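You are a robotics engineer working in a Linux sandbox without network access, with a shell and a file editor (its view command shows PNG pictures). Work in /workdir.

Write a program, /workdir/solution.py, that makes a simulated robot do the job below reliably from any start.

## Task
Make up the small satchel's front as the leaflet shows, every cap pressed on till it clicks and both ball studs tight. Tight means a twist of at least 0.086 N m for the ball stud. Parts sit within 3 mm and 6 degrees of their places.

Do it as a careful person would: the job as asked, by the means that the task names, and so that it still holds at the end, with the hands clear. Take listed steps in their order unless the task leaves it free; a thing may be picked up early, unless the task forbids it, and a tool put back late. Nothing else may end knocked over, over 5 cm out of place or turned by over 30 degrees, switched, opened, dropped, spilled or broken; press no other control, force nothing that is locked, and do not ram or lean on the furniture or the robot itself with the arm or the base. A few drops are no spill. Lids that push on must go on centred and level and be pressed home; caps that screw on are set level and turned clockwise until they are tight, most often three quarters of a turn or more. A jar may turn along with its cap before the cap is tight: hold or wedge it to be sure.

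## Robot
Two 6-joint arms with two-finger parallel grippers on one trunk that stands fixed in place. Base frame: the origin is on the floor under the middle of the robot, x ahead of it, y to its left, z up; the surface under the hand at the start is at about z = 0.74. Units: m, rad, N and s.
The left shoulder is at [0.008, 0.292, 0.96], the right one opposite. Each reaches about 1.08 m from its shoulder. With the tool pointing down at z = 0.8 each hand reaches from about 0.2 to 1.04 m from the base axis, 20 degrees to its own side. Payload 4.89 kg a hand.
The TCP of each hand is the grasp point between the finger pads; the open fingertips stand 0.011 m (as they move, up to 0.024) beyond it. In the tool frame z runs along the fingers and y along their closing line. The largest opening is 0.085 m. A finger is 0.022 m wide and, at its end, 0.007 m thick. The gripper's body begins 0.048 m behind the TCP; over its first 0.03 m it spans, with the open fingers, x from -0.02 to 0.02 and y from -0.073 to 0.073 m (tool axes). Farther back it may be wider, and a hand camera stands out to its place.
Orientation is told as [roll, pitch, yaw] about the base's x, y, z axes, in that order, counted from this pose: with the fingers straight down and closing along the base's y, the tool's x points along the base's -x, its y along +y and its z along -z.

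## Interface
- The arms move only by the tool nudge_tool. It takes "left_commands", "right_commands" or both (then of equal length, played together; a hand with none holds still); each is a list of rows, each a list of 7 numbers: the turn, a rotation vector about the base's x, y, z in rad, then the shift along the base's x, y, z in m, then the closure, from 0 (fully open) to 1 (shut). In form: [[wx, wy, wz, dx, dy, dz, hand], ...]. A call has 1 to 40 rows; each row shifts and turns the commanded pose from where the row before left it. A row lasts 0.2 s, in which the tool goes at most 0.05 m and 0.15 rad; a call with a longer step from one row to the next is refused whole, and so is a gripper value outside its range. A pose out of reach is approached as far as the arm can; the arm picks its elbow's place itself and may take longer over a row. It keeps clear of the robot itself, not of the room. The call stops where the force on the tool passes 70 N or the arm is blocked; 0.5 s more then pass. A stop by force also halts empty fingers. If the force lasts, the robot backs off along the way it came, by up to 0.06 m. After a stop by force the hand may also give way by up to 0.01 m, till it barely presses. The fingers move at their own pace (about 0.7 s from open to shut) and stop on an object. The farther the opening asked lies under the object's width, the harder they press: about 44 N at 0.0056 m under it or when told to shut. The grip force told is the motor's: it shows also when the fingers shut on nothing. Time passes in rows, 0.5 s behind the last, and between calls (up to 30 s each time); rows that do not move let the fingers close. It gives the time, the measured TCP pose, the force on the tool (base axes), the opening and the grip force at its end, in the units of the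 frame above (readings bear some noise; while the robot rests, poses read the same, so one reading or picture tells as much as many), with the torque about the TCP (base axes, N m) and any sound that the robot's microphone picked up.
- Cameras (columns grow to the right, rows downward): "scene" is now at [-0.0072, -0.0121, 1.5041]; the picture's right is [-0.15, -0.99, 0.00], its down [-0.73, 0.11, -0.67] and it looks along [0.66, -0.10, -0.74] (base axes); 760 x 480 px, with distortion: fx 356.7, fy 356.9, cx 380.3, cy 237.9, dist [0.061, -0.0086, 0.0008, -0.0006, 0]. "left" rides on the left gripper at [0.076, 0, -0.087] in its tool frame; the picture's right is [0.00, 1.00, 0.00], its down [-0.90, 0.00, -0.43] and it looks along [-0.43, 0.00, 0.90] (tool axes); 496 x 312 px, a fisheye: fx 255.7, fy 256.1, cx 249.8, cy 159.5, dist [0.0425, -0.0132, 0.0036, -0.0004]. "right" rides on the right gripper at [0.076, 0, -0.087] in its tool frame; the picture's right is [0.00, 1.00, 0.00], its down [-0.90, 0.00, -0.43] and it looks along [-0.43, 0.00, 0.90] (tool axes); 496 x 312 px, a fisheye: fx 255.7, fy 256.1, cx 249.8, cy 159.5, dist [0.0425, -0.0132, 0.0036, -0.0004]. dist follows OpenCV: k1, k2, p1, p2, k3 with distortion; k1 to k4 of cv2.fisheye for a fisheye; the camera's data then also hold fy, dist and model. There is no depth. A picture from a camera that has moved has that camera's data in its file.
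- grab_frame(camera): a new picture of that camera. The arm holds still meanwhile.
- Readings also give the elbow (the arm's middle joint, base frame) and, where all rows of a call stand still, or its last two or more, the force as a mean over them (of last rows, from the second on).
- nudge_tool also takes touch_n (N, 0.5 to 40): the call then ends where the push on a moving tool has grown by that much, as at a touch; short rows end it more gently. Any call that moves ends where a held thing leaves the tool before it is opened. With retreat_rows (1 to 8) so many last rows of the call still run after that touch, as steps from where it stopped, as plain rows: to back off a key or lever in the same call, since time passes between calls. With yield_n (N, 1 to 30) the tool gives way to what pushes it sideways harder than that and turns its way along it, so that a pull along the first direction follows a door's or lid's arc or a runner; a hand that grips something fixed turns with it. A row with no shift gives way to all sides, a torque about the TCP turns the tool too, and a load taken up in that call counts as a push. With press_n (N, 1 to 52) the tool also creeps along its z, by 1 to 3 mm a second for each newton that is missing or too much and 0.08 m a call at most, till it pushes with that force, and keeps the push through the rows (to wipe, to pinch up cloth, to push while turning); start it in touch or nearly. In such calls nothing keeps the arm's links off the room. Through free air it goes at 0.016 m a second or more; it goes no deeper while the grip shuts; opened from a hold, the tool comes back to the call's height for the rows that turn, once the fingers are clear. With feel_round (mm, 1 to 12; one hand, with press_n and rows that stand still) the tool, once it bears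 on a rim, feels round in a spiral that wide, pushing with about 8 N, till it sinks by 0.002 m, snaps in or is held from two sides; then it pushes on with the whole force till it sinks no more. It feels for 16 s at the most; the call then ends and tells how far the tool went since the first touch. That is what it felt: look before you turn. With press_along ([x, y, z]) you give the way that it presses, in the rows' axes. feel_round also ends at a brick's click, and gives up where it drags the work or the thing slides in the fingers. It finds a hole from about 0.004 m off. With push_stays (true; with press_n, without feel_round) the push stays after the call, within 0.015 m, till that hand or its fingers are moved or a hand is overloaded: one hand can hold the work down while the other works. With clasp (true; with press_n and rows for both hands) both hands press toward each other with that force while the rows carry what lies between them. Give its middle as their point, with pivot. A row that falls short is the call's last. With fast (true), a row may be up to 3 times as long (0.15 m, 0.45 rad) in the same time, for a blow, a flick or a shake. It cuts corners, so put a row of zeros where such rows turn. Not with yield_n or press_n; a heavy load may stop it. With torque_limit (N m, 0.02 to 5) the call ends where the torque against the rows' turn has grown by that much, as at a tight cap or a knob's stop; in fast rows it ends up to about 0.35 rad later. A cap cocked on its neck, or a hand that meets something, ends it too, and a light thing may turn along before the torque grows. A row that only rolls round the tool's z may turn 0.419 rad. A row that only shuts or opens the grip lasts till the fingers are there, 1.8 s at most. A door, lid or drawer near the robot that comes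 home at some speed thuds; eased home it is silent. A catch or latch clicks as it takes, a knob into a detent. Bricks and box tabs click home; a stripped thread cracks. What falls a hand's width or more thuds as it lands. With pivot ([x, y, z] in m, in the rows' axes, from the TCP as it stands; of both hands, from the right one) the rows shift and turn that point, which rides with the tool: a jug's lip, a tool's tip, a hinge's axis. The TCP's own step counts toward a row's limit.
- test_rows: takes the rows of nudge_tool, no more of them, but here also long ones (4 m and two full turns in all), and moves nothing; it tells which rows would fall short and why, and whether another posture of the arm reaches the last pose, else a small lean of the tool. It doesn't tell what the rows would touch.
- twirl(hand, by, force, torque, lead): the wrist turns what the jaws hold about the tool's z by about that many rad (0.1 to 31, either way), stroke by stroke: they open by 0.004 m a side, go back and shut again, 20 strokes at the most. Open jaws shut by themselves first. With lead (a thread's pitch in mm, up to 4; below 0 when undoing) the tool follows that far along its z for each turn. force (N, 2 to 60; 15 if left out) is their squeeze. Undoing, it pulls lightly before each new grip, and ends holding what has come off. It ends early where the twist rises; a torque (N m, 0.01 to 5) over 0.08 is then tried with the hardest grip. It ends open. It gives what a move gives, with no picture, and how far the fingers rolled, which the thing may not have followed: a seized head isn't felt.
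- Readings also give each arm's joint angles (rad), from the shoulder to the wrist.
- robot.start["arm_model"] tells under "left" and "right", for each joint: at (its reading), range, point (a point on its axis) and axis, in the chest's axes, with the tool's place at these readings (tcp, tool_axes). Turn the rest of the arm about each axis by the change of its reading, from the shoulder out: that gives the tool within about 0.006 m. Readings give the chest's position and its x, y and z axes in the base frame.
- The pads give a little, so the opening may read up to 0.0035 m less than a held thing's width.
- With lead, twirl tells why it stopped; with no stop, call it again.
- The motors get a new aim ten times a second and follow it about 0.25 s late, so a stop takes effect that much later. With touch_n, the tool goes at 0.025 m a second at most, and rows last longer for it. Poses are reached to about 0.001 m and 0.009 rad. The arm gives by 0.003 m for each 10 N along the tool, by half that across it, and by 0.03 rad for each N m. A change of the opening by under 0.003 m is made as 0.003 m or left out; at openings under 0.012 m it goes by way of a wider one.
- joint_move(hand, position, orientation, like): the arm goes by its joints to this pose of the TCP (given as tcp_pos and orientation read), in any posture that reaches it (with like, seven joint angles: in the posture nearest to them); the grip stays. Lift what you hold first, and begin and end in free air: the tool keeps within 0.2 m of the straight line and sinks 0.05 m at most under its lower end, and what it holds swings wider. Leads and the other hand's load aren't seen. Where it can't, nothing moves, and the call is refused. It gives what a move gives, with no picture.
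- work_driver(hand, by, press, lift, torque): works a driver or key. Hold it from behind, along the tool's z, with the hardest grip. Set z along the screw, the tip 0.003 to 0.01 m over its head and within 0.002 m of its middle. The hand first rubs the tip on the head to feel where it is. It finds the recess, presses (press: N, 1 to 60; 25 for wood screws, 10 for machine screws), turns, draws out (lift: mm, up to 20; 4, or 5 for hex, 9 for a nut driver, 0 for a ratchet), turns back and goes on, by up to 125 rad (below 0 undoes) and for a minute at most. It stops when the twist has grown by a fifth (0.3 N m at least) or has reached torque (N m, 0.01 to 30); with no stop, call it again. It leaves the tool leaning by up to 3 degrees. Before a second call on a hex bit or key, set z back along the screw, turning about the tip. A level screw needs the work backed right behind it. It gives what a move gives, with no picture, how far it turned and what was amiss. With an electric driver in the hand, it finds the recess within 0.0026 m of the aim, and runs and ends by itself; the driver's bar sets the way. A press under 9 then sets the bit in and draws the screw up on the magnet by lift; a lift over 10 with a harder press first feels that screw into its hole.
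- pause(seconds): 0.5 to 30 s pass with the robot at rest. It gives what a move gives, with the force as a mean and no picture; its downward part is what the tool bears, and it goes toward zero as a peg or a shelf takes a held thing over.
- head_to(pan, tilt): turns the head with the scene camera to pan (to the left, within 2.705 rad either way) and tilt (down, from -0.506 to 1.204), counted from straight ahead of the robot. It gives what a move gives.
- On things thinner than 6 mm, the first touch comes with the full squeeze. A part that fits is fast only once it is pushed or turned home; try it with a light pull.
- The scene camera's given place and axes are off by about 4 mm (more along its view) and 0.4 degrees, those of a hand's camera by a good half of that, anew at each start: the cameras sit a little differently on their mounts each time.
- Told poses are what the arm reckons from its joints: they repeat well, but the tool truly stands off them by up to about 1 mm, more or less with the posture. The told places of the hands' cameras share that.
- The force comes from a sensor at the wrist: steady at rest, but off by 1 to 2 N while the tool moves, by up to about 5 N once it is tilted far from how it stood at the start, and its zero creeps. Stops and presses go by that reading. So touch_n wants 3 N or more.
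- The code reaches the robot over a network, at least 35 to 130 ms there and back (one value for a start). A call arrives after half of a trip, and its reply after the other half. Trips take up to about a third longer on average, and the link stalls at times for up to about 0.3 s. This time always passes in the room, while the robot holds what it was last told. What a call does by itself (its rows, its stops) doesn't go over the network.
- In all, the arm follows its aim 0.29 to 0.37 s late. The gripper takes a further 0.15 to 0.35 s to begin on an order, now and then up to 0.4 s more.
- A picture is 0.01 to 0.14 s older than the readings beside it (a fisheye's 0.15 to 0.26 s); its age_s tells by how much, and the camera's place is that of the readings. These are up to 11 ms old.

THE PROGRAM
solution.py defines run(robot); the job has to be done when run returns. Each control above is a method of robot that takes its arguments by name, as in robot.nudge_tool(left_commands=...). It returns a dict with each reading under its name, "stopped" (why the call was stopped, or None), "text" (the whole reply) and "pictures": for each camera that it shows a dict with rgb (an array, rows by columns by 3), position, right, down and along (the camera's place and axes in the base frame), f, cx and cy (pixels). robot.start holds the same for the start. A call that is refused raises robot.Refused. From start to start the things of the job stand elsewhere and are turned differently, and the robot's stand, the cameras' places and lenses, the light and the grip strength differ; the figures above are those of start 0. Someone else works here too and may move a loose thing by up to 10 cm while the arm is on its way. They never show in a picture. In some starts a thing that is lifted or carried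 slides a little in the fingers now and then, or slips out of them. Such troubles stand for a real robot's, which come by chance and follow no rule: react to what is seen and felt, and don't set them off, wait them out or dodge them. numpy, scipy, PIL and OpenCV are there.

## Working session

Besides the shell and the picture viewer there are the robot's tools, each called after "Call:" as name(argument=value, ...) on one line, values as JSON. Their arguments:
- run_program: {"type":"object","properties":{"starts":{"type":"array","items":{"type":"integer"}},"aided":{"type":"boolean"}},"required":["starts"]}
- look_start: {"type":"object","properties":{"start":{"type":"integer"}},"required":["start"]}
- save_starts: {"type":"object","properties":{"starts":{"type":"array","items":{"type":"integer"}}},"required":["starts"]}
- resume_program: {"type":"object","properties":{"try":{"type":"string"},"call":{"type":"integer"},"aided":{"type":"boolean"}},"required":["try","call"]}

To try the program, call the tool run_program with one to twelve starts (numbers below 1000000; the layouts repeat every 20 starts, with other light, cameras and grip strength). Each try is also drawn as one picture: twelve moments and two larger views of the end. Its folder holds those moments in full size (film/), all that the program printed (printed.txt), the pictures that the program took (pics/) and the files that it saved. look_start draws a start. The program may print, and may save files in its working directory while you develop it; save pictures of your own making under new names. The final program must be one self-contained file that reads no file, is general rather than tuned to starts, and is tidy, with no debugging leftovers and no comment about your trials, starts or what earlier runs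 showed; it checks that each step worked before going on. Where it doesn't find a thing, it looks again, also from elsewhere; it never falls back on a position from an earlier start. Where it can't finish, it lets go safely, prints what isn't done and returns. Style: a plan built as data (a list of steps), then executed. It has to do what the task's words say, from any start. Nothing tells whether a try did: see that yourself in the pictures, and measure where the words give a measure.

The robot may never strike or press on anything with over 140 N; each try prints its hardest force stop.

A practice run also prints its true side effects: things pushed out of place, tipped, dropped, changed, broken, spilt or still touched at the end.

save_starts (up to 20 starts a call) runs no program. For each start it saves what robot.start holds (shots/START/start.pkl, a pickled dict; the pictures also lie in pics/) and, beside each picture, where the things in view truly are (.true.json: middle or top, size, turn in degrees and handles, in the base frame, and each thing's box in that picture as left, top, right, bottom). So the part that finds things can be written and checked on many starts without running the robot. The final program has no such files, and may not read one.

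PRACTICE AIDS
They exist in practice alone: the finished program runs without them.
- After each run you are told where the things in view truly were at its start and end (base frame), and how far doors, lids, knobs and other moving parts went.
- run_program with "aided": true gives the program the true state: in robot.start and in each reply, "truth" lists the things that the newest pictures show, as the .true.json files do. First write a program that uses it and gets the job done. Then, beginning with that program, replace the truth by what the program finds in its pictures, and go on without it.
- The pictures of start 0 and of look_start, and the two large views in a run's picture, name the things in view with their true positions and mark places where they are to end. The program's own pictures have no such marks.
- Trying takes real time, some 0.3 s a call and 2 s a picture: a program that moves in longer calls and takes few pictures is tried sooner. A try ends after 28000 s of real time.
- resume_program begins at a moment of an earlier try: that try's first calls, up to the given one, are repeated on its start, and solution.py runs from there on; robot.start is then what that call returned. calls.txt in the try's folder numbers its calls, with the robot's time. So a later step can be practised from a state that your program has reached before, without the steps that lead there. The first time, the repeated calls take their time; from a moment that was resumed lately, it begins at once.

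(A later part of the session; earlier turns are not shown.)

```bash
cd /workdir; cat dev/p4_*.py dev/p5_*.py
```

```text
# ---------------------------------------------------------------- finding things

# Scores from which a reading is worth a closer look, is believed where it was expected, and is believed anywhere.
FAINT, FAIR, SURE = 0.12, 0.25, 0.36


@dataclass(eq=False)
class Thing:
    shape: Shape
    pose: np.ndarray
    score: float = 1.0
    inspected: bool = False

    @property
    def middle(self):
        return carry(self.pose, self.shape.box.mean(0))

    @property
    def points(self):
        return carry(self.pose, self.shape.points)

    @property
    def floor(self):
        return self.points[:, 2].min()

    @property
    def resting_tilt(self):
        """The nearest tilt at which it can lie, in degrees."""
        return min(self.shape.tilts, key=lambda tilt: abs(np.radians(tilt) - tilt_of(self.pose)))

    @property
    def on_edge(self):
        """Whether it is a plate that stands on its edge."""
        return isinstance(self.shape, Plate) and abs(self.pose[2, 2]) < 0.35

    def turned(self, turn):
        """Its pose after a turn about its middle."""
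        return frame(self.middle, turn) @ shifted(self.pose, -self.middle)

    def repeats(self, other, pictures):
        """Whether this is only another reading of what the pictures show of the other."""
        if self.shape.upper_spots(self.pose)[0] != other.shape.upper_spots(other.pose)[0]:
            return False
        if norm(self.middle - other.middle) > self.shape.reach + other.shape.reach + 0.05:
            return False
        shares = []
        for picture in [picture for picture in pictures if picture.shows(self.middle)] or pictures:
            hulls = [cv2.convexHull(picture.project(thing.points).astype(np.float32)) for thing in (self, other)]
            shares.append(cv2.intersectConvexConvex(*hulls)[0] / max(1, min(map(cv2.contourArea, hulls))))
        return np.mean(shares) > 0.4


def is_round(shape, pose):
    """Whether the shape looks the same however it is turned about the vertical."""
    return isinstance(shape, Turned) and abs(pose[2, 2]) > 0.99


def colour_match(shape, pose, pictures):
    """From 0 to 1, how well the pictures show the shape's colours where this pose puts them."""
    values = [[] for _ in shape.spots(UP)]
    for picture in pictures:
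        for found, (colour, spots) in zip(values, shape.spots(carry(inverse(pose), picture.pose[:3, 3]))):
            points = carry(pose, spots)
            tints = sample(picture.tint, picture.project(points)[None])[0]
            found.extend(likeness(tints, colour)[picture.shows(points)])
    matches = [np.mean(found or [0.0]) for found in values]
    return matches[0] * np.mean(matches) ** 0.5


def socket_match(thing, pictures):
    """From 0.5 to 1, how well the pictures bear out a cap's way up: its socket shows as a dark middle."""
    shape, upright = thing.shape, thing.resting_tilt == 0
    if thing.resting_tilt == 90:
        return 1.0
    end = np.vstack([(0, 0), arc(0, 0, 0.65 * shape.radius / MM, 0, 360)])
    points = carry(thing.pose, raised(end, upright * shape.height / MM))
    lights = [sample(picture.lab[..., 0], picture.project(points)[None])[0]
              for picture in pictures if picture.shows(points[0])]
    ratio = np.mean([light[0] / (np.median(light[1:]) + 1) for light in lights] or [1])
    return float(np.interp(ratio, (0.72, 0.88), (0.5, 1) if upright else (1, 0.5)))


def outline_match(thing, pictures):
    """From 0 to 1, how well a thing's colour ends at its silhouette."""
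    contrasts = []
    for picture in pictures:
        eye = carry(inverse(thing.pose), picture.pose[:3, 3])
        points, directions, _ = thing.shape.contour(eye)
        aside = 1.5 * MM * unit(np.cross(directions, eye - points))
        sides = picture.project(carry(thing.pose, [points + aside, points - aside]))
        one, other = likeness(sample(picture.tint, sides), thing.shape.colour)
        contrasts.extend(abs(one - other)[picture.shows(carry(thing.pose, points))])
    return np.mean(contrasts or [0.0])


def judged(shape, pose, pictures, spread, reaches=NEAR):
    """Fits a shape near a pose, and scores it by its edges and its colours."""
    pictures = [picture for picture in pictures if picture.shows(carry(pose, shape.inner)).mean() > 0.3]
    if not pictures:
        return Thing(shape, pose, 0.0)
    result = fit(shape, pose, pictures, spread, reaches)
    return Thing(shape, result.pose, result.share * colour_match(shape, result.pose, pictures))


def spotted(thing, pictures):
    """A new reading of a thing that is taken to lie as it did, close to where it was."""
    turn = 0 if is_round(thing.shape, thing.pose) else 40
    return judged(thing.shape, thing.pose, pictures, [3, 3, 0.5, 0, 0, turn], FAR)


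def best(things):
    return max(things, key=lambda thing: thing.score)


def level_reading(guess, pictures):
    """Judges a guess, also the other way round, and a long thing also shifted along its length."""
    shape = guess.shape
    if is_round(shape, guess.pose):
        return judged(shape, guess.pose, pictures, [3, 3, 2.5, 0, 0, 0])
    size = np.ptp(shape.box, axis=0)
    shifts = (0, -5 * MM, 5 * MM) if size.max() > 3 * np.median(size) else (0,)
    return best(judged(shape, shifted(guess.turned(UP * yaw), shift * guess.pose[:3, np.argmax(size)]), pictures,
                       [3, 3, 2.5, 0, 0, 80]) for yaw in (0, np.pi) for shift in shifts)


def slanted_reading(thing, pictures):
    """The best reading in which the thing may be propped up at one side."""
    shape, spread = thing.shape, [5, 5, 6, 200, 200, 100]
    across = np.minimum(1, 0.045 / np.ptp(shape.box, axis=0))
    turns = [sign * angle * across[1 - axis] ** 0.7 * thing.pose[:3, axis]
             for axis in (0, 1) for sign in (-1, 1) for angle in (0.4, 0.85)]
    slanted = best(judged(shape, thing.turned(turn), pictures, spread, FAR) for turn in [np.zeros(3), *turns])
    for _ in range(2):
        slanted = best([slanted, *(judged(shape, slanted.turned(angle * slanted.pose[:3, 2]), pictures, spread, FAR)
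                                   for angle in (0, np.pi))])
    return slanted


class TopView:
    """What some pictures show of level planes, as maps whose rows run along x and columns along y."""

    def __init__(self, pictures, centre, half_size, cell=1.5 * MM):
        self.pictures, self.cell, self.cache = pictures, cell, {}
        self.counts = 4 * np.ceil(np.broadcast_to(half_size, 2) / cell / 2).astype(int)
        self.corner = np.array(centre[:2]) - cell * (self.counts - 1) / 2

    def places(self, cells):
        return self.corner + self.cell * np.asarray(cells)

    def layers(self, height):
        """Each picture's weights and tints at this height, and their mean edges as doubled angles."""
        height = round(height / 0.003) * 0.003
        if height not in self.cache:
            coarse = self.places(np.moveaxis(np.indices(self.counts // 4), 0, -1) * 4 + 1.5)
            points = np.dstack([coarse, np.full(coarse.shape[:2], height)])
            size = tuple(self.counts[::-1].tolist())
            weights, tints, edges = [], [], []
            for picture in self.pictures:
                pixels = cv2.resize(picture.project(points), size)
                weights.append(cv2.resize(picture.shows(points, 6).astype(np.float32), size))
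                tints.append(sample(picture.tint, pixels))
                lab = sample(picture.lab, pixels)
                by_x, by_y = cv2.Sobel(lab, -1, 0, 1) / 4, cv2.Sobel(lab, -1, 1, 0) / 4
                edge = np.dstack([np.sum(by_x ** 2 - by_y ** 2, -1), np.sum(2 * by_x * by_y, -1)])
                edges.append(edge / (np.sum(by_x ** 2 + by_y ** 2, -1)[..., None] + 60))
            weights = np.array(weights) / np.maximum(np.sum(weights, 0), 1)
            self.cache[height] = weights, np.array(tints), np.sum(weights[..., None] * edges, 0)
        return self.cache[height]

    def coloured(self, colour, height):
        weights, tints, _ = self.layers(height)
        return np.sum(weights * likeness(tints, colour), 0)

    def guesses(self, shape, tilt, floor, bears, least):
        """The likeliest places of a shape that lies at this tilt on this floor."""
        rest = shape.rest(tilt)
        points, directions, kinds = shape.contour(carry(inverse(rest), 0.2 * UP))
        chosen = np.flatnonzero(kinds == STEP)[::max(1, np.sum(kinds == STEP) // 60)]
        points, directions = carry(rest, points[chosen]), directions[chosen] @ rest[:3, :3].T
        colour, spots = shape.upper_spots(rest)
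        spots = carry(rest, spots[::max(1, len(spots) // 25)])
        height = floor + np.median(points[:, 2])
        tinted = self.coloured(colour, height).astype(np.float32)
        edges, slants, tints = (cv2.GaussianBlur(layer, (0, 0), 0.8).ravel()
                                for layer in (*np.moveaxis(self.layers(height)[2], -1, 0), tinted))
        radius = int(np.linalg.norm(points[:, :2], axis=1).max() / self.cell) + 2
        cells = np.argwhere(cv2.blur(tinted, (5, 5)) > 0.3)
        cells = cells[np.all((cells >= radius) & (cells < self.counts - radius), axis=1)
                      & ((cells.sum(1) % 2 == 0) | (radius < 30))]
        cells = cells[bears(self.places(cells), floor)]
        strides = np.array([self.counts[1], 1])
        starts = (cells @ strides)[:, None]
        yaws = [0.0] if is_round(shape, rest) else np.linspace(0, 2 * np.pi, 12 + 2 * radius, endpoint=False)
        worths = []
        for yaw in yaws:
            on_edges, on_spots = (starts + np.round(carry(level((0, 0, 0), yaw), at)[:, :2] / self.cell).astype(int)
                                  @ strides for at in (points, spots))
            doubled = 2 * (np.arctan2(directions[:, 1], directions[:, 0]) + yaw + np.pi / 2).astype(np.float32)
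            outline = (edges[on_edges] @ np.cos(doubled) + slants[on_edges] @ np.sin(doubled)) / len(points)
            worths.append((outline + tints[on_spots].mean(1)) / 2)
        worths, guesses = np.array(worths), []
        peaks = worths.max(0)
        while len(guesses) < 12 and len(peaks) and peaks.max() > least:
            peak = np.argmax(peaks)
            pose = level((*self.places(cells[peak]), floor), yaws[np.argmax(worths[:, peak])]) @ rest
            guesses.append(Thing(shape, pose, peaks[peak]))
            peaks[np.linalg.norm(cells - cells[peak], axis=1) < max(6, radius / 3)] = 0
        return guesses

    def find(self, shape, floors, bears, count, known=(), astray=False):
        """Readings of about count things of this shape, on those floors for which bears(places, floor) holds.

        Known things are passed over. A thing that is astray may lie in any way.
        """
        pictures, things, leads = self.pictures, [], []
        for tilt in shape.tilts if astray or shape is STUD else (0,):
            least, chosen = 0.35 if astray else 0.45, []
            guesses = [guess for floor in floors for guess in self.guesses(shape, tilt, floor, bears, least)]
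            for guess in sorted(guesses, key=lambda guess: -guess.score):
                if (len(chosen) < 2 * count and not any(guess.repeats(other, pictures) for other in known)
                        and sum(guess.repeats(other, pictures) for other in chosen) < 2):
                    chosen.append(guess)
            readings = [level_reading(guess, pictures) for guess in chosen]
            things, leads = things + readings, leads + readings[:2]
        if astray and things and best(things).score < (SURE if shape.socket else 0.5):
            slanted = [slanted_reading(lead, pictures) for lead in leads]
            things += [thing for thing in slanted
                       if all(thing.score > other.score + 0.08 for other in things if thing.repeats(other, pictures))]
        if astray and shape.socket:
            for thing in things:
                thing.score *= socket_match(thing, pictures)
        if shape is STUD:
            matches = {thing: outline_match(thing, pictures) + 0.05 for thing in things}
            for thing in things:
                rivals = [other for other in things if thing.repeats(other, pictures)]
                thing.score *= matches[thing] / max(map(matches.get, [thing, *rivals]))
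        return things


def on_table(satchel):
    """The satchel's pose at the height that it has on the table."""
    return lifted(satchel, FACE - satchel[2, 3])


def find_satchel(view, least=0.2):
    """The satchel's pose, or None."""
    found = view.find(SATCHEL, [TABLE], lambda places, floor: slice(None), 2)
    return on_table(best(found).pose) if found and best(found).score > least else None


def find_wall(scene):
    """The y of the wall on the right, from the dark crease along its foot."""
    xs, ys = np.arange(0.36, 0.95, 0.004), np.arange(-0.9, -0.4, 0.002)
    points = np.stack(np.meshgrid(xs, ys, TABLE, indexing='ij'), -1)[:, :, 0]
    light = sample(scene.lab[..., 0], scene.project(points))
    return float(ys[6 + np.argmax(np.median(light[:, 12:] + light[:, :-12] - 2 * light[:, 6:-6], axis=0))])


def find_board(view, satchel, outward):
    """The corners of the wooden board on one side of the satchel, or None."""
    wood = (view.coloured(WOOD, BOARD) > 0.6).astype(np.uint8)
    wood = cv2.morphologyEx(wood, cv2.MORPH_OPEN, np.ones((5, 5), np.uint8))
    wood = cv2.morphologyEx(wood, cv2.MORPH_CLOSE, np.ones((7, 7), np.uint8))
    patches = [view.places(outline[:, 0, ::-1]).astype(np.float32)
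               for outline in cv2.findContours(wood, cv2.RETR_EXTERNAL, cv2.CHAIN_APPROX_SIMPLE)[0]]
    patches = [patch for patch in patches if cv2.contourArea(patch) > 0.004 and 0.42 < patch[:, 0].mean() < 0.95
               and 0.1 < (patch[:, 1].mean() - satchel[1, 3]) * outward < 0.5]
    return raised(cv2.boxPoints(cv2.minAreaRect(np.vstack(patches))) / MM, BOARD / MM) if patches else None


def find_leaflet(scene, behind):
    """The pose of the leaflet's foot: it is a busy patch with a calm border, farther off than behind."""
    light = scene.lab[..., 0]
    slope = np.hypot(cv2.Sobel(light, -1, 0, 1), cv2.Sobel(light, -1, 1, 0)) / 4
    busy = cv2.GaussianBlur(slope ** 2 / (slope ** 2 + 25), (0, 0), 1.2)
    inside = raised(lattice((-195, 15), (195, 255), 30), 0)
    outside = along(raised(rounded(228, -20, 315, 1, 1), 0), 25 * MM)[0]
    places = lattice((behind[0] + 0.06, behind[1] - 0.3, TABLE), (behind[0] + 0.36, behind[1] + 0.3, TABLE), 0.01)
    things = []
    for yaw in np.radians(np.arange(-120, -59, 5)):
        pose = level((0, 0, 0), yaw) @ LEAFLET_REST
        within, around = (sample(busy, scene.project(places[:, None] + carry(pose, points))).mean(1)
                          for points in (inside, outside))
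        things.append(Thing(LEAFLET, shifted(pose, places[np.argmax(within - around)]), np.max(within - around)))
    fits = [fit(LEAFLET, thing.pose, [scene], [20, 20, 0, 0, 0, 80])
            for thing in sorted(things, key=lambda thing: -thing.score)[:4]]
    return max(fits, key=lambda result: result.share).pose


# ---------------------------------------------------------------- moving a hand

class Trouble(Exception):
    """Something didn't go as it should; it can be tried again."""


class Blocked(Trouble):
    """An arm doesn't get to where it is to go."""


class GiveUp(Exception):
    """The job can't be finished."""


class Hand:
    """One arm. Its pose is reckoned in the frame that its own camera sees."""

    HOUSING = WRIST_RADIUS * unit(lattice((-1, -1, -1), (1, 1, 1), 1))

    def __init__(self, robot, side):
        self.robot, self.side, self.outward = robot, side, 1 if side == 'left' else -1
        self.base = np.array([0.06, 0.42 * self.outward, 0.96])
        self.mount, self.gains, self.rise, self.offset = CAMERA_MOUNT, np.ones(3), 0.0, np.zeros(3)
        self.heard_snap, self.shortfalls = False, 0
        self.note(robot.start)
        self.closure = 0.0

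    def note(self, reply):
        self.told = np.array(reply[f'{self.side}_tcp_pos'])
        self.pose = frame(self.told + self.offset,
                          Rotation.from_euler('xyz', reply[f'{self.side}_orientation']).as_rotvec())
        self.gap, self.grip = reply[f'{self.side}_finger_gap'], reply[f'{self.side}_grasp_force']
        self.heard_snap |= any(line.startswith('heard') and 'snap' in line
                               for line in reply.get('text', '').splitlines())
        return reply.get('stopped')

    def posture(self, pose):
        """For a pose of the hand: points on the wrist's housings, the arm's stretch, and whether it can be taken."""
        wrist = pose[:3, 3] + WRIST * pose[:3, 2]
        x, y, _ = wrist - self.base
        azimuth = np.arctan2(y, x) + self.outward * np.arcsin(min(1, 0.134 / np.hypot(x, y)))
        across = np.array([-np.sin(azimuth), np.cos(azimuth), 0])
        back = unit(np.cross(pose[:3, 2], across))
        joints = wrist + np.array([0 * back, 0.1 * back, 0.1 * back + 0.127 * self.outward * across])
        roll = np.arctan2(back @ pose[:3, 1], -back @ pose[:3, 0])
        possible = (abs(roll) < 2.75 and abs(yaw_of(pose)) < 2.6 and abs(across @ pose[:3, 2]) < 0.88
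                    and abs(pose[2, 1]) < 0.55 and tilt_of(pose) < 1.6 and norm(wrist[:2]) > 0.25)
        return (joints[:, None] + self.HOUSING).reshape(-1, 3), norm(joints[2] - self.base), possible

    def rows(self, poses, step=None):
        """Rows through these poses, with a halt at each; climbs and descents go at half speed."""
        rows = []
        for start, end in zip([self.pose, *poses], poses):
            way = difference(end, start)
            if norm(way) > 1e-6:
                path = [start, *glide(start, end, step or (0.02 if abs(way[2]) > norm(way[:2]) else 0.04), 0.14)]
                changes = [difference(after, before) for before, after in zip(path, path[1:])]
                rows += [[*change[3:].tolist(), *change[:3].tolist(), self.closure] for change in changes]
                rows += self.still(1)
        return rows

    def still(self, count):
        return [[0.0] * 6 + [self.closure]] * count

    def play(self, rows, **options):
        """Plays rows; gives the reason if they were stopped."""
        for first in range(0, len(rows), 40):
            stopped = self.note(self.robot.nudge_tool(**{f'{self.side}_commands': rows[first:first + 40]}, **options))
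            if stopped and 'left the tool' in stopped:
                raise Trouble(f'a part slipped from the {self.side} hand')
            if stopped:
                return stopped
        return None

    def move(self, *poses, step=None):
        stopped = self.play(self.rows(poses, step))
        error = difference(poses[-1], self.pose)
        short = norm(error[:3]) > 0.008 or norm(error[3:]) > 0.08
        self.shortfalls = self.shortfalls + 1 if short and not stopped else 0
        if stopped or short:
            raise Blocked(f'the {self.side} arm fell short of its goal')

    def unwind(self, pose):
        """Goes by the joints to a pose with the fingers straight down, in the posture that the arm began with."""
        self.shortfalls = 0
        self.note(self.robot.joint_move(hand=self.side, position=pose[:3, 3].tolist(), orientation=[0.0, 0.0, 0.0],
                                        like=list(self.robot.start[f'{self.side}_joint angles'])))

    def feel(self, goal, force=4.0, step=2 * MM):
        """Goes toward the goal till it touches something; gives how high above the goal it ends."""
        self.play(self.rows([goal], step), touch_n=force)
        return self.pose[2, 3] - goal[2, 3]

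    def settle(self, target, shift=0.4 * MM, turn=0.012):
        """Corrects the pose by way of small detours, since the arm ignores very small steps."""
        for _ in range(5):
            error = difference(target, self.pose)
            turned = max(abs(error[5]), norm(error[3:5]) / 2) > turn
            if not turned and norm(error[:2]) < shift and abs(error[2]) < 2.5 * shift:
                return
            goal = target if turned else shifted(self.pose, error[:3])
            self.move(varied(goal, np.array([0, 0, 0.003, 0, 0, 0.02 * turned])), goal)

    def ask_gap(self, gap):
        """Sets the opening for the rows to come."""
        self.closure = float(np.clip(1 - gap / FULL_GAP, 0, 1))

    def set_gap(self, gap):
        self.ask_gap(gap)
        self.play(self.still(2))

    @property
    def holds(self):
        return self.closure > 0 and self.grip > 8 and self.gap > FULL_GAP * (1 - self.closure) + 1.5 * MM

    def snapshot(self):
        return self.robot.grab_frame(camera=self.side)['pictures'][self.side]

    def develop(self, data):
        """The Picture of a snapshot that was taken at the present opening."""
        picture = Picture(data, self.gains)
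        picture.hand = lifted(picture.pose @ inverse(CAMERA_MOUNT), self.rise)
        picture.pose = picture.hand @ self.mount
        picture.screens = [(picture.hand, box) for box in hand_boxes(self.gap)]
        return picture

    def look(self):
        picture = self.develop(self.snapshot())
        self.pose, self.offset = picture.hand, picture.hand[:3, 3] - self.told
        return picture

    def calibrate(self, pictures, satchel):
        """Finds the camera's mount from views of the satchel and the open fingers; gives the satchel's pose."""
        sights = [(picture, SATCHEL, lambda change, hand=picture.hand:
                   inverse(hand @ varied(CAMERA_MOUNT, change[:6])) @ varied(satchel, change[6:]))
                  for picture in pictures]
        sights += [(picture, Pads(), lambda change: inverse(varied(CAMERA_MOUNT, change[:6]))) for picture in pictures]
        spread = np.array([3, 3, 3, 6, 6, 6, 6, 6, 3, 0, 0, 40]) * MM
        change = align(sights, spread, FAR)[0]
        satchel = varied(satchel, change[6:])
        self.mount, self.rise = varied(CAMERA_MOUNT, change[:6]), self.rise + FACE - satchel[2, 3]
        return on_table(satchel)
```

```bash
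cd /workdir; cat dev/p6_*.py dev/p7_*.py
```

```text
# ---------------------------------------------------------------- what stands where

class Heights:
    """A map of how high things stand, in cells of 1 mm."""

    CORNER, SIZE = np.array([0.0, -0.95]), np.array([1300, 1800])

    def __init__(self, cells=None):
        self.cells = np.full(self.SIZE, TABLE, np.float32) if cells is None else cells

    @classmethod
    def index(cls, points):
        return np.clip(np.round((points[..., :2] - cls.CORNER) / MM), 0, cls.SIZE - 1).astype(np.int32)

    def at(self, points):
        return self.cells[tuple(np.moveaxis(self.index(points), -1, 0))]

    def paint(self, points):
        """Raises the map over the points' hull to the highest of them."""
        hull = cv2.convexHull(np.ascontiguousarray(self.index(points)[:, ::-1]))
        column, row, width, height = cv2.boundingRect(hull)
        patch = cv2.fillConvexPoly(np.zeros((height, width), np.float32), hull - np.int32([column, row]),
                                   float(points[:, 2].max()))
        area = self.cells[row:row + height, column:column + width]
        np.maximum(area, patch, out=area)

    def grown(self, margin):
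        """The map with everything widened by margin mm, or narrowed if that is below 0."""
        kernel = np.ones((2 * abs(margin) + 1,) * 2, np.uint8)
        return Heights((cv2.dilate if margin > 0 else cv2.erode)(self.cells, kernel))


class Room:
    """What is known of the table: the fixtures, the satchel with its parts, and the loose parts."""

    def __init__(self):
        self.wall, self.leaflet, self.overview = None, None, None
        self.satchel, self.satchel_home = None, None
        self.boards, self.stands = [], []
        self.loose, self.fitted = [], []
        self.doubted = []  # readings of parts that no hand could get at
        self.failures = []  # poses of a hand that didn't work out

    @property
    def wanted(self):
        return PART_COUNTS - Counter(shape for shape, _ in self.fitted)

    @property
    def missing(self):
        return self.wanted - Counter(thing.shape for thing in self.loose)

    def parking(self, outward):
        """Where the hand of that side waits while the other one works."""
        return level((0.42, 0.42, 1.0) if outward > 0 else (0.36, min(self.wall + 0.22, -0.35), 1.0))

    def loose_of(self, shape):
        return [thing for thing in self.loose if thing.shape is shape]

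    def forget(self, thing):
        self.loose = [other for other in self.loose if other is not thing]

    def on_satchel(self):
        return [Thing(shape, self.satchel @ seat) for shape, seat in self.fitted]

    def floors(self):
        """The map of the broad surfaces that a loose part may lie on."""
        heights = Heights()
        for board in self.boards:
            heights.paint(board)
        for thing in [Thing(SATCHEL, self.satchel), *self.on_satchel()]:
            heights.paint(carry(thing.pose, thing.shape.blocks[0]))
        return heights

    def heights(self, without=None):
        """The map of everything that is known to be there."""
        heights = self.floors()
        heights.paint(lattice((0, -1, 2), (2, self.wall, 2), 9))
        for up in np.arange(0, 0.297, 0.008):
            edge = carry(self.leaflet, [(-0.212, up - 0.004, 0.002), (0.212, up - 0.004, 0.002)])
            behind = 0.2 * unit(self.leaflet[:3, 1] * (1, 1, 0))
            heights.paint(np.vstack([edge, edge + behind]) + 0.010 * UP)
        posts = [carry(self.satchel, raised(arc(x, y, 2, 0, 360), height)) for x, y, height in POSTS]
        things = [Thing(SATCHEL, self.satchel), *self.on_satchel(), *self.loose]
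        blocks = [carry(thing.pose, block) for thing in things if thing is not without for block in thing.shape.blocks]
        for block in self.stands + posts + blocks:
            heights.paint(block)
        return heights

    def note_stands(self):
        """Adds the stands under the loose parts, and the studs' pedestals, each in line with a cap and a concho."""
        standing = [thing for thing in self.loose
                    if tilt_of(thing.pose) < 0.1 and abs(thing.floor - thing.shape.stand) < MM]
        self.stands = [carry(thing.pose, raised(lattice(low, high, 100), -thing.shape.height / MM))
                       for thing in standing for low, high in RISERS.get(thing.shape, ())]
        feet = [thing.pose[:3, 3] for thing in standing if isinstance(thing.shape, Turned)]
        conchos = [thing.pose[:3, 3] for thing in standing if thing.shape is CONCHO]
        caps = [thing.pose[:3, 3] for thing in standing if thing.shape in (EYE_CAP, NOSE_CAP, RIVET_CAP)]
        feet += [2 * concho - cap for concho in conchos for cap in caps if abs(norm(concho - cap) - 0.045) < 0.004]
        self.stands += [raised(arc(*foot[:2] / MM, radius, 0, 360), PEDESTAL / MM + pin)
                        for foot in feet for radius, pin in ((5, 0), (2.5, 3))]

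    def shift_board(self, board, corners):
        """Takes a board and all on it to new corners, if they show that it has moved; gives the parts moved."""
        sides, old_sides = (outline[1:3] - outline[:2] for outline in (corners, board))
        turn = wrap(4 * (np.arctan2(*sides[0, 1::-1]) - np.arctan2(*old_sides[0, 1::-1]))) / 4
        motion = level(corners.mean(0), turn) @ frame(-board.mean(0))
        moved = carry(motion, board)
        misfit = np.linalg.norm(moved[:, None] - corners, axis=-1).min(1).max()
        if not misfit < min(0.012, np.linalg.norm(moved - board, axis=1).max() - 0.005):
            return []
        parts = [thing for thing in self.loose if covers(board, thing.middle)]
        for thing in parts:
            thing.pose = motion @ thing.pose
        self.stands = [carry(motion, stand) if covers(board, stand.mean(0)) else stand for stand in self.stands]
        self.boards = [moved if other is board else other for other in self.boards]
        return parts

    def rested(self, thing, slack):
        """The thing at the height of the floor under it, if it is near to one."""
        under = self.floors().at(thing.middle + lattice((-0.01, -0.01, 0), (0.01, 0.01, 0), 0.01)).tolist()
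        if np.any(np.isclose(under, BOARD)) and tilt_of(thing.pose) < 0.1:
            under.append(thing.shape.stand)
        drop = min(np.array(under) - thing.floor, key=abs)
        return Thing(thing.shape, lifted(thing.pose, drop if abs(drop) < slack else 0), thing.score)

    def distinct(self, things, view, least):
        """Those readings that score well enough and repeat no other thing, the best first."""
        known, kept = self.loose + self.on_satchel(), []
        for thing in sorted(things, key=lambda thing: -thing.score * thing.shape.reach ** 0.5):
            if thing.score > least and not any(thing.repeats(other, view.pictures) for other in known + kept):
                kept.append(thing)
        return sorted(kept, key=lambda thing: -thing.score)

    def note(self, things):
        """Adds loose parts; of a shape that there would be too many of, the best seen are kept."""
        things = sorted(self.loose + things, key=lambda thing: -thing.score)
        self.loose = [thing for place, thing in enumerate(things)
                      if sum(other.shape is thing.shape for other in things[:place]) < self.wanted[thing.shape]]

    def laid_out(self, view):
        """The parts that a view shows on their stands or lying flat beside them."""
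        floors, found = self.floors(), []

        def bears(places, floor):
            around = places[:, None] + lattice((-0.008, -0.008), (0.008, 0.008), 0.008)
            return np.any(abs(floors.at(around) - min(floor, BOARD)) < MM, axis=1)

        for shape in PART_COUNTS - Counter(thing.shape for thing in self.loose if thing.score > SURE):
            alike = sum(count for other, count in PART_COUNTS.items() if other.colour == shape.colour)
            found += view.find(shape, [shape.stand, BOARD, TABLE], bears, alike + 2)
        for thing in found:
            thing.score *= 1 if abs(thing.floor - thing.shape.stand) < 3.5 * MM else 0.8
        return [self.rested(thing, 5 * MM) for thing in self.distinct(found, view, FAIR)]

    def strays(self, view, least, expected=()):
        """The missing parts that a view shows, on whatever they may have fallen or as they are expected to lie."""
        heights, floors = self.heights(), self.floors().grown(-6)
        found = [judged(thing.shape, thing.pose, view.pictures, [5, 5, 5, 100, 100, 100], FAR)
                 for thing in expected if thing.on_edge]
        for shape in self.missing:
            props = heights.grown(int(shape.reach / MM))

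            def bears(places, floor, props=props):
                return ((floors.at(places) < floor + 0.005) & (props.at(places) > floor - 0.005)
                        & (heights.at(places) < FACE + 0.05) & (places[:, 0] > TABLE_FRONT))

            found += view.find(shape, np.arange(TABLE, FACE + 0.016, 0.007), bears, 2,
                               known=self.loose + self.on_satchel(), astray=True)
        found = [thing for thing in found if np.max(floors.at(thing.points) - thing.points[:, 2]) < 4 * MM
                 and sum(thing.repeats(other, view.pictures) for other in self.doubted) < 2]
        return [self.rested(thing, 2.5 * MM) for thing in self.distinct(found, view, least)]

    def free_spots(self, without):
        """Two bare places on the table in front of the satchel: one to turn parts over at, one to keep a part at."""
        view, spots = self.overview, []
        places = view.places(np.moveaxis(np.indices(view.counts), 0, -1))
        bare = (view.coloured(GREY, TABLE) > 0.5) & (self.heights(without).at(places) < TABLE + MM)
        room = cv2.distanceTransform(bare.astype(np.uint8), cv2.DIST_L2, 3) * view.cell
        away = np.linalg.norm((places - (self.satchel[0, 3] - 0.2, -0.05)) * (1.5, 1), axis=-1)
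        cost = away + 5 * np.maximum(0.10 - room, 0)
        for _ in range(2):
            spots.append(np.r_[places[np.unravel_index(np.argmin(cost), cost.shape)], TABLE])
            cost[np.linalg.norm(places - spots[0][:2], axis=-1) < 0.16] = np.inf
        return spots


class Space:
    """Tells where a hand may be."""

    def __init__(self, room, without=None):
        self.heights, self.failures = room.heights(without), room.failures
        self.parked = {outward: room.parking(outward)[:3, 3] for outward in (1, -1)}
        self.tight, self.roomy, self.costs = self.heights.grown(1), self.heights.grown(5), {}

    def cost(self, hand, pose, gap, margin=0.3 * MM, load=np.zeros((0, 3))):
        """0 for an easy pose, more for an awkward or cramped one, infinite for one that can't be."""
        housings, stretch, possible = hand.posture(pose)
        apart = np.minimum(housings - self.parked[-hand.outward], (np.inf, np.inf, 0))
        if not (possible and 0.2 < stretch < 0.81 and np.linalg.norm(apart, axis=1).min() > 0.1):
            return np.inf
        points = np.vstack([housings, carry(pose, np.vstack([hand_points(round(gap, 3)), load]))])
        cells = tuple(Heights.index(points).T)
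        tight, cramped = ((points[:, 2] - layer.cells[cells]).min() < margin for layer in (self.tight, self.roomy))
        return np.inf if tight else 1.5 * cramped + 0.2 * abs(yaw_of(pose)) + 30 * max(0, stretch - 0.77)

    def rate(self, hand, pose, gap, margin=0.3 * MM):
        """Like cost, for a pose to be come at from above; it is dearer after a failure, and out after two."""
        key = hand.side, (pose.round(4) + 0.0).tobytes(), gap, margin
        if key not in self.costs:
            failures = sum(norm(pose[:2, 3] - other[:2, 3]) < 0.008 and norm(pose[:3, :3] - other[:3, :3]) < 0.45
                           for side, other in self.failures if side == hand.side)
            possible = failures < 2 and hand.posture(lifted(pose, 0.03))[1] < 0.805
            self.costs[key] = self.cost(hand, pose, gap, margin) + 5 * failures if possible else np.inf
        return self.costs[key]

    def hides(self, point, eye):
        """Whether something stands between a point and an eye."""
        ray = point + np.linspace(0.012, 0.09, 20)[:, None] * unit(eye - point)
        return np.any(self.heights.at(ray) > ray[:, 2])


# ---------------------------------------------------------------- choosing grasps and ways

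OPENINGS = (10 * MM, 4 * MM)  # how much wider than a part the fingers open to take it, at ease and if need be
RELEASE = 6 * MM  # the same to let it go
ROUGH = 7  # the cost from which a grasp will do only for setting a part down elsewhere
YAWS = np.radians(np.arange(0, 360, 15))
LEANS = (-48, -45, -38, -30, -15, 15, 30, 38, 45, 52, 60, 68, 75, 80, 84, 88)  # degrees; below 0 the camera is under

# Where plates are pinched, the best first: the point on the face, the axis that the fingers close along, and the width.
PLATE_PINCHES = {
    FLAP: [((x, 0), 'y', 56.2) for x in (0, -35, 35, -70, 70)],
    POCKET: [((x, 0), 'y', 54.2) for x in (0, -35, 35, -70, 70)],
    BADGE: [((0, 1), 'x', 54.2), ((0, -8), 'x', 54.2), ((0, 10), 'x', 54.2), ((0, -5.7), 'y', 37.5),
            ((0, -15), 'x', 54.2), ((0, 18), 'x', 54.2)],
    STRAP: [((0, y), 'x', 19.0) for y in (2, -11, 15, -24, 28, -40, 48)],
    TAB: [((0, 5.5), 'x', 20.0), ((0, -3), 'x', 20.0), ((0, -11), 'x', 20.0), ((0, 21.5), 'x', 27.0),
          ((0, 11.5), 'y', 51.5)],
}


@dataclass
class Grasp:
    pose: np.ndarray  # of the hand, in the part's frame
    width: float
    opening: float
    spare: float  # how much deeper the fingers are to go if nothing stops them
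    lean: float
    cost: float


@dataclass
class Move:
    """A hand takes a thing to a goal: its seat if the move is final, else a free spot."""

    hand: Hand
    thing: Thing
    grasp: Grasp
    goal: np.ndarray
    cost: float
    final: bool = False


@dataclass
class Drag:
    """A hand sets its shut fingertips on a thing, at this pose, and draws it along."""

    hand: Hand
    thing: Thing
    pose: np.ndarray
    way: np.ndarray
    cost: float


def cheapest(options):
    return min((option for option in options if option and option.cost < np.inf),
               key=lambda option: option.cost, default=None)


def grasps_of(thing):
    """The ways to take a thing as it lies, the best first; lengths are given in mm."""
    shape, tilt, grasps = thing.shape, thing.resting_tilt, []
    spin = np.arctan2(-thing.pose[2, 1], -thing.pose[2, 0]) if tilt == 90 else 0
    axes = level((0, 0, 0), spin) @ leaning(-tilt)
    slant = np.cross(axes[:3, 2], thing.pose[2, :3])
    bases = [(0, axes)] + [(ROUGH, frame(turn=slant) @ axes)] * (norm(slant) > 0.06)

    def add(cost, pinch, yaw, width, bite, lean=0.0, shift=0.0, spare=0.0):
        """The fingertips reach bite past the pinch, which lies shift off the middle of the pads."""
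        for rough, base in bases:
            pose = (frame(np.array(pinch) * MM) @ base @ level((0, 0, 0), yaw) @ leaning(lean)
                    @ frame((-shift * MM, 0, finger_reach(width * MM) - bite * MM)))
            sag = width / 2 * abs(axes[:3, 2] @ pose[:3, 1])
            for narrow, opening in enumerate(OPENINGS):
                grasps.append(Grasp(pose, width * MM, opening, (spare + sag) * MM, lean,
                                    cost + rough + abs(lean) / 10 + 2.5 * narrow))

    def add_leaning(cost, pinch, yaw, width, bite, depth, shifts=(0, -4, 4, -8, 8)):
        """Grasps whose lowest corner is depth under the pinch."""
        for shift in shifts:
            add(cost + abs(shift) / 5, pinch, yaw, width, min(depth, bite + 1), 0, shift)
        for lean in LEANS:
            inset = min(11, (depth - bite * np.cos(np.radians(lean))) / np.sin(np.radians(abs(lean))))
            add(cost, pinch, yaw, width, bite, lean, np.sign(lean) * (11 - inset), 0.5)

    if isinstance(shape, Plate):
        for rank, ((x, y), axis, width) in enumerate(PLATE_PINCHES[shape]):
            for yaw in np.array([0, np.pi]) + (axis == 'x') * np.pi / 2:
                for cost, bite in enumerate((2.6, 1.4, 0.4)):
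                    add(0.7 * rank + cost ** 2, (x, y, -2), yaw, width, bite, spare=2.6 - bite)
                add_leaning(0.7 * rank + 2, (x, y, -2), yaw, width, 1, 1.4, ())
    elif tilt == 0:
        pinches = {STUD: [(6, 3.5, 0), (18.2, 7, 0)], CONCHO: [(4, 5, 0), (4, 3.4, 1.6), (4, 2.4, 2.6)]}
        for cost, (height, bite, spare) in enumerate(pinches.get(shape, [(4, 2.8, 0.3), (4, 2, 1.1)])):
            for yaw in YAWS:
                for lean, shift in ((0, 0), (0, 4), (0, 8), (6, -6), (12, 6), (20, 6), (28, 7), (36, 7)):
                    for sign in (1, -1)[:1 + (shift != 0)]:
                        add(2 * cost + abs(shift) / 5, (0, 0, height), yaw, 2 * shape.radius / MM, bite,
                            sign * lean, sign * shift, spare)
    elif tilt == 180:
        for yaw in YAWS:
            add_leaning(0, (0, 0, 2.1), yaw, 2 * shape.radius / MM, 2.4, shape.height / MM - 2.8)
    else:
        radius, length = shape.radius / MM, shape.height / MM
        for turn in (0, np.pi):
            for cost, (height, bite) in enumerate([(18.2, 5), (4, 4), (4, 2)] if shape is STUD else [(2.1, 3)]):
                add_leaning(2 * cost, (0, 0, height), turn, 2 * radius, bite, radius - 1.1)
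            add_leaning(1, (0, 0, length / 2), turn + np.pi / 2, length, 3.5, radius - 1.1)
    return sorted(grasps, key=lambda grasp: grasp.cost)


def releases(thing, grasp, spot, seat_yaw, may_stay):
    """(cost, pose) goals for letting a thing go over a spot: nearer to upright, or as it lay if it may stay so."""
    shape, held, goals = thing.shape, inverse(grasp.pose), []
    righted = max(0.05, min(shape.tipping, np.radians(thing.resting_tilt) - 1))
    for lean in {round(-np.degrees(np.arctan2(held[0, 2], held[2, 2])), 1), grasp.lean, *LEANS}:
        part = Thing(shape, leaning(lean) @ held)
        tilt = tilt_of(part.pose)
        lowest = min(part.floor, carry(leaning(lean), hand_points(round(grasp.width, 3)))[:, 2].min(),
                     WRIST * np.cos(np.radians(lean)) - WRIST_RADIUS - 6 * MM)
        rights = tilt < righted and part.floor - lowest < shape.fall
        if abs(lean) < 90 and rights and part.points[:, 2].max() < 0.04 or may_stay and lean == grasp.lean:
            pose = shifted(part.pose, -np.r_[part.middle[:2], lowest])
            for yaw in YAWS:
                goal = level(spot, yaw) @ pose
                askew = abs(wrap(yaw_of(goal) - seat_yaw)) * isinstance(shape, Plate)
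                goals.append((10 + 10 * tilt + 250 * (part.floor - lowest) + 2 * askew, goal))
    return sorted(goals, key=lambda goal: goal[0])


def best_move(space, hands, thing, grasps, goals_for):
    """The cheapest way for one hand to take the thing to one of the (cost, pose) goals for its grasp, or None."""
    move, bound = None, np.inf
    for grasp in grasps:
        for extra, hand in enumerate(hands):
            start = grasp.cost + 0.5 * extra
            if start < bound:
                start += space.rate(hand, thing.pose @ grasp.pose, grasp.width + grasp.opening)
            for cost, goal in goals_for(grasp) if start < bound else ():
                if start + cost < bound:
                    cost += start + space.rate(hand, lifted(goal, 2 * MM) @ grasp.pose, grasp.width + RELEASE)
                    if cost < bound:
                        move, bound = Move(hand, thing, grasp, goal, cost), cost
    return move


def move_to_spot(room, hands, thing, which):
    """The move that takes the thing to one of the free spots, where it comes to lie better, or None."""
    spot = room.free_spots(thing)[which]
    elsewhere = norm(thing.middle - spot) > 0.06
    return best_move(Space(room, thing), hands, thing, grasps_of(thing),
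                     lambda grasp: releases(thing, grasp, spot, yaw_of(room.satchel), elsewhere))


def next_move(room, hands, thing, seat):
    """The move that takes the thing to its seat, or else to a free spot, or None."""
    shape = thing.shape
    if thing.resting_tilt == 0:
        yaws = YAWS if isinstance(shape, Turned) else [0]
        seats = [(0, room.satchel @ seat @ level((0, 0, 0), yaw)) for yaw in yaws]
        grasps = [grasp for grasp in grasps_of(thing) if grasp.cost < ROUGH and (shape is not STUD or grasp.lean == 0)]
        move = best_move(Space(room, thing), hands, thing, grasps, lambda grasp: seats)
        if move:
            move.final = True
            return move
    return move_to_spot(room, hands, thing, 0)


def clear_neighbour(room, hands, thing):
    """The move that sets aside another loose part, if that frees this one, or None."""
    for other in room.loose:
        if other is not thing and norm(other.middle - thing.middle) < other.shape.reach + thing.shape.reach + 0.02:
            without = copy(room)
            without.forget(other)
            move = move_to_spot(without, hands, thing, 0) and move_to_spot(room, hands, other, 1)
            if move:
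                return move
    return None


def best_drag(space, hands, thing, top, ways, heading):
    """The cheapest way to draw a thing by its top along one of the ways, or None."""
    drags = []
    for yaw in heading + YAWS[::3]:
        for lean, shift in ((0, 0), (0, 5), (0, -5), (8, -8), (-8, 8), (0, 10), (0, -10)):
            pose = level(top, yaw) @ leaning(lean) @ frame((-shift * MM, 0, finger_reach(0)))
            for hand in hands:
                cost = space.rate(hand, lifted(pose, 1.5 * MM), 0) + abs(shift) / 3 + 0.5 * (hand is not hands[0])
                drags += [Drag(hand, thing, pose, way, cost) for way in ways if cost < np.inf]
    for drag in sorted(drags, key=lambda drag: drag.cost):
        steps = np.linspace(UP * 1.5 * MM, drag.way + UP * 1.5 * MM, 2 + int(norm(drag.way) / 0.01))
        if thing.shape is SATCHEL or all(space.cost(drag.hand, shifted(drag.pose, step), 0) < np.inf for step in steps):
            return drag
    return None


def topple(room, hands, thing):
    """The drag that lays a part that stands on its edge on its back, or else on its face, or None."""
    points = thing.points
    ridge = points[points[:, 2] > points[:, 2].max() - 4 * MM]
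    top = np.r_[ridge[:, :2].mean(0), ridge[:, 2].max()]
    ways = [side * 0.025 * unit(thing.pose[:3, 2] * (1, 1, 0)) for side in (-1, 1)]
    return best_drag(Space(room, thing), hands, thing, top, ways, yaw_of(thing.pose))


def drag_free(room, hands, thing):
    """The shortest drag that brings a part to where the fingers have room around it, or None."""
    space, heading, floor = Space(room, thing), yaw_of(room.satchel), thing.floor
    body = carry(thing.pose, thing.shape.upper_spots(thing.pose)[1])
    body[:, 2] = np.maximum(body[:, 2] - 2.5 * MM, floor + 1.5 * MM)
    clear = body[space.heights.at(body) < body[:, 2]]
    top = thing.middle + UP * (thing.shape.radius if thing.resting_tilt == 90 else thing.shape.height / 2)
    slant = np.radians(thing.resting_tilt) - tilt_of(thing.pose)
    flat = Thing(thing.shape, thing.turned(slant * unit(np.cross(UP, thing.pose[:3, 2]))))
    grasps = [grasp for grasp in grasps_of(flat) if grasp.lean == 0 and grasp.cost < 2.5]
    for length in (0.02, 0.04, 0.06, 0.09, 0.12, 0.16):
        ways = []
        for way in (length * level((0, 0, 0), heading + yaw)[:3, 0] for yaw in YAWS):
            path = clear + np.linspace(0, way, 2 + int(length / 0.004))[:, None]
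            under = space.heights.at(body + way).max()
            end = shifted(flat.pose, way + UP * (under - flat.floor))
            if (np.all(space.heights.at(path) < path[..., 2]) and -0.012 < under - floor < 0.003 and end[0, 3] > 0.38
                    and any(space.rate(hand, end @ grasp.pose, grasp.width + 2 * grasp.opening) < 1.5
                            for grasp in grasps for hand in hands)):
                ways.append(way)
        drag = ways and best_drag(space, hands, thing, top, ways, heading)
        if drag:
            return drag
    return None


def drag_satchel(room, hands, thing):
    """The drag that takes the satchel a little away from a part that lies under its handle or against its side."""
    place = carry(inverse(room.satchel), thing.middle)[:2] / SATCHEL.box[1, :2]
    axis = np.argmax(abs(place))
    way = room.satchel_home - room.satchel[:3, 3] - 0.038 * np.sign(place[axis]) * room.satchel[:3, axis]
    if not 1 < abs(place[axis]) < 1.6 or norm(way) < 0.01:
        return None
    satchel = Thing(SATCHEL, room.satchel)
    return best_drag(Space(room), hands, satchel, room.satchel[:3, 3], [way * (1, 1, 0)], yaw_of(room.satchel))


def viewpoints(space, hand, point, height, count):
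    """Poses from which the hand's camera sees a point from different sides, and their cost."""
    options = []
    for yaw in np.arange(-8, 9) * 0.3:
        for ahead, higher in ((0.01, 0), (0.05, 0), (0.09, 0), (0.01, 0.03), (-0.04, 0.03), (0.01, 0.06)):
            pose = level(point, yaw) @ frame((-ahead, 0, height + higher))
            options.append((space.rate(hand, pose, FULL_GAP, 0.02) + 20 * (abs(ahead - 0.01) + higher)
                            + 3 * space.hides(point, (pose @ CAMERA_MOUNT)[:3, 3]), pose))
    chosen, total = [], 0.0
    for cost, pose in sorted(options, key=lambda option: option[0]):
        if len(chosen) < count and cost < np.inf and all(abs(yaw_of(pose) - yaw_of(other)) > 0.85 for other in chosen):
            chosen.append(pose)
            total += cost
    return sorted(chosen, key=yaw_of), total + 10 * (count - len(chosen))


def way_to(space, hand, goal, load):
    """Poses that lead up and across, in clear air, to a place over the goal."""
    gap = max(hand.gap, FULL_GAP * (1 - hand.closure))
    for by_middle in (False, True):
        for height in (0.80, 0.82, 0.84, 0.86, 0.88, 0.91, 0.95, 1.0):
            first, last = (lifted(pose, max(0, height - pose[2, 3])) for pose in (hand.pose, goal))
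            middle = np.array([0.52, 0.12 * hand.outward, max(height, 0.90)])
            corners = [first, *(level(middle, yaw_of(pose)) for pose in (first, last) if by_middle), last]
            path = [pose for start, end in zip(corners, corners[1:]) for pose in glide(start, end, 0.015, 0.15)]
            if all(space.cost(hand, pose, gap, 0.015, load) < np.inf for pose in path):
                return corners
    raise Blocked(f'the {hand.side} hand has no clear way')
```

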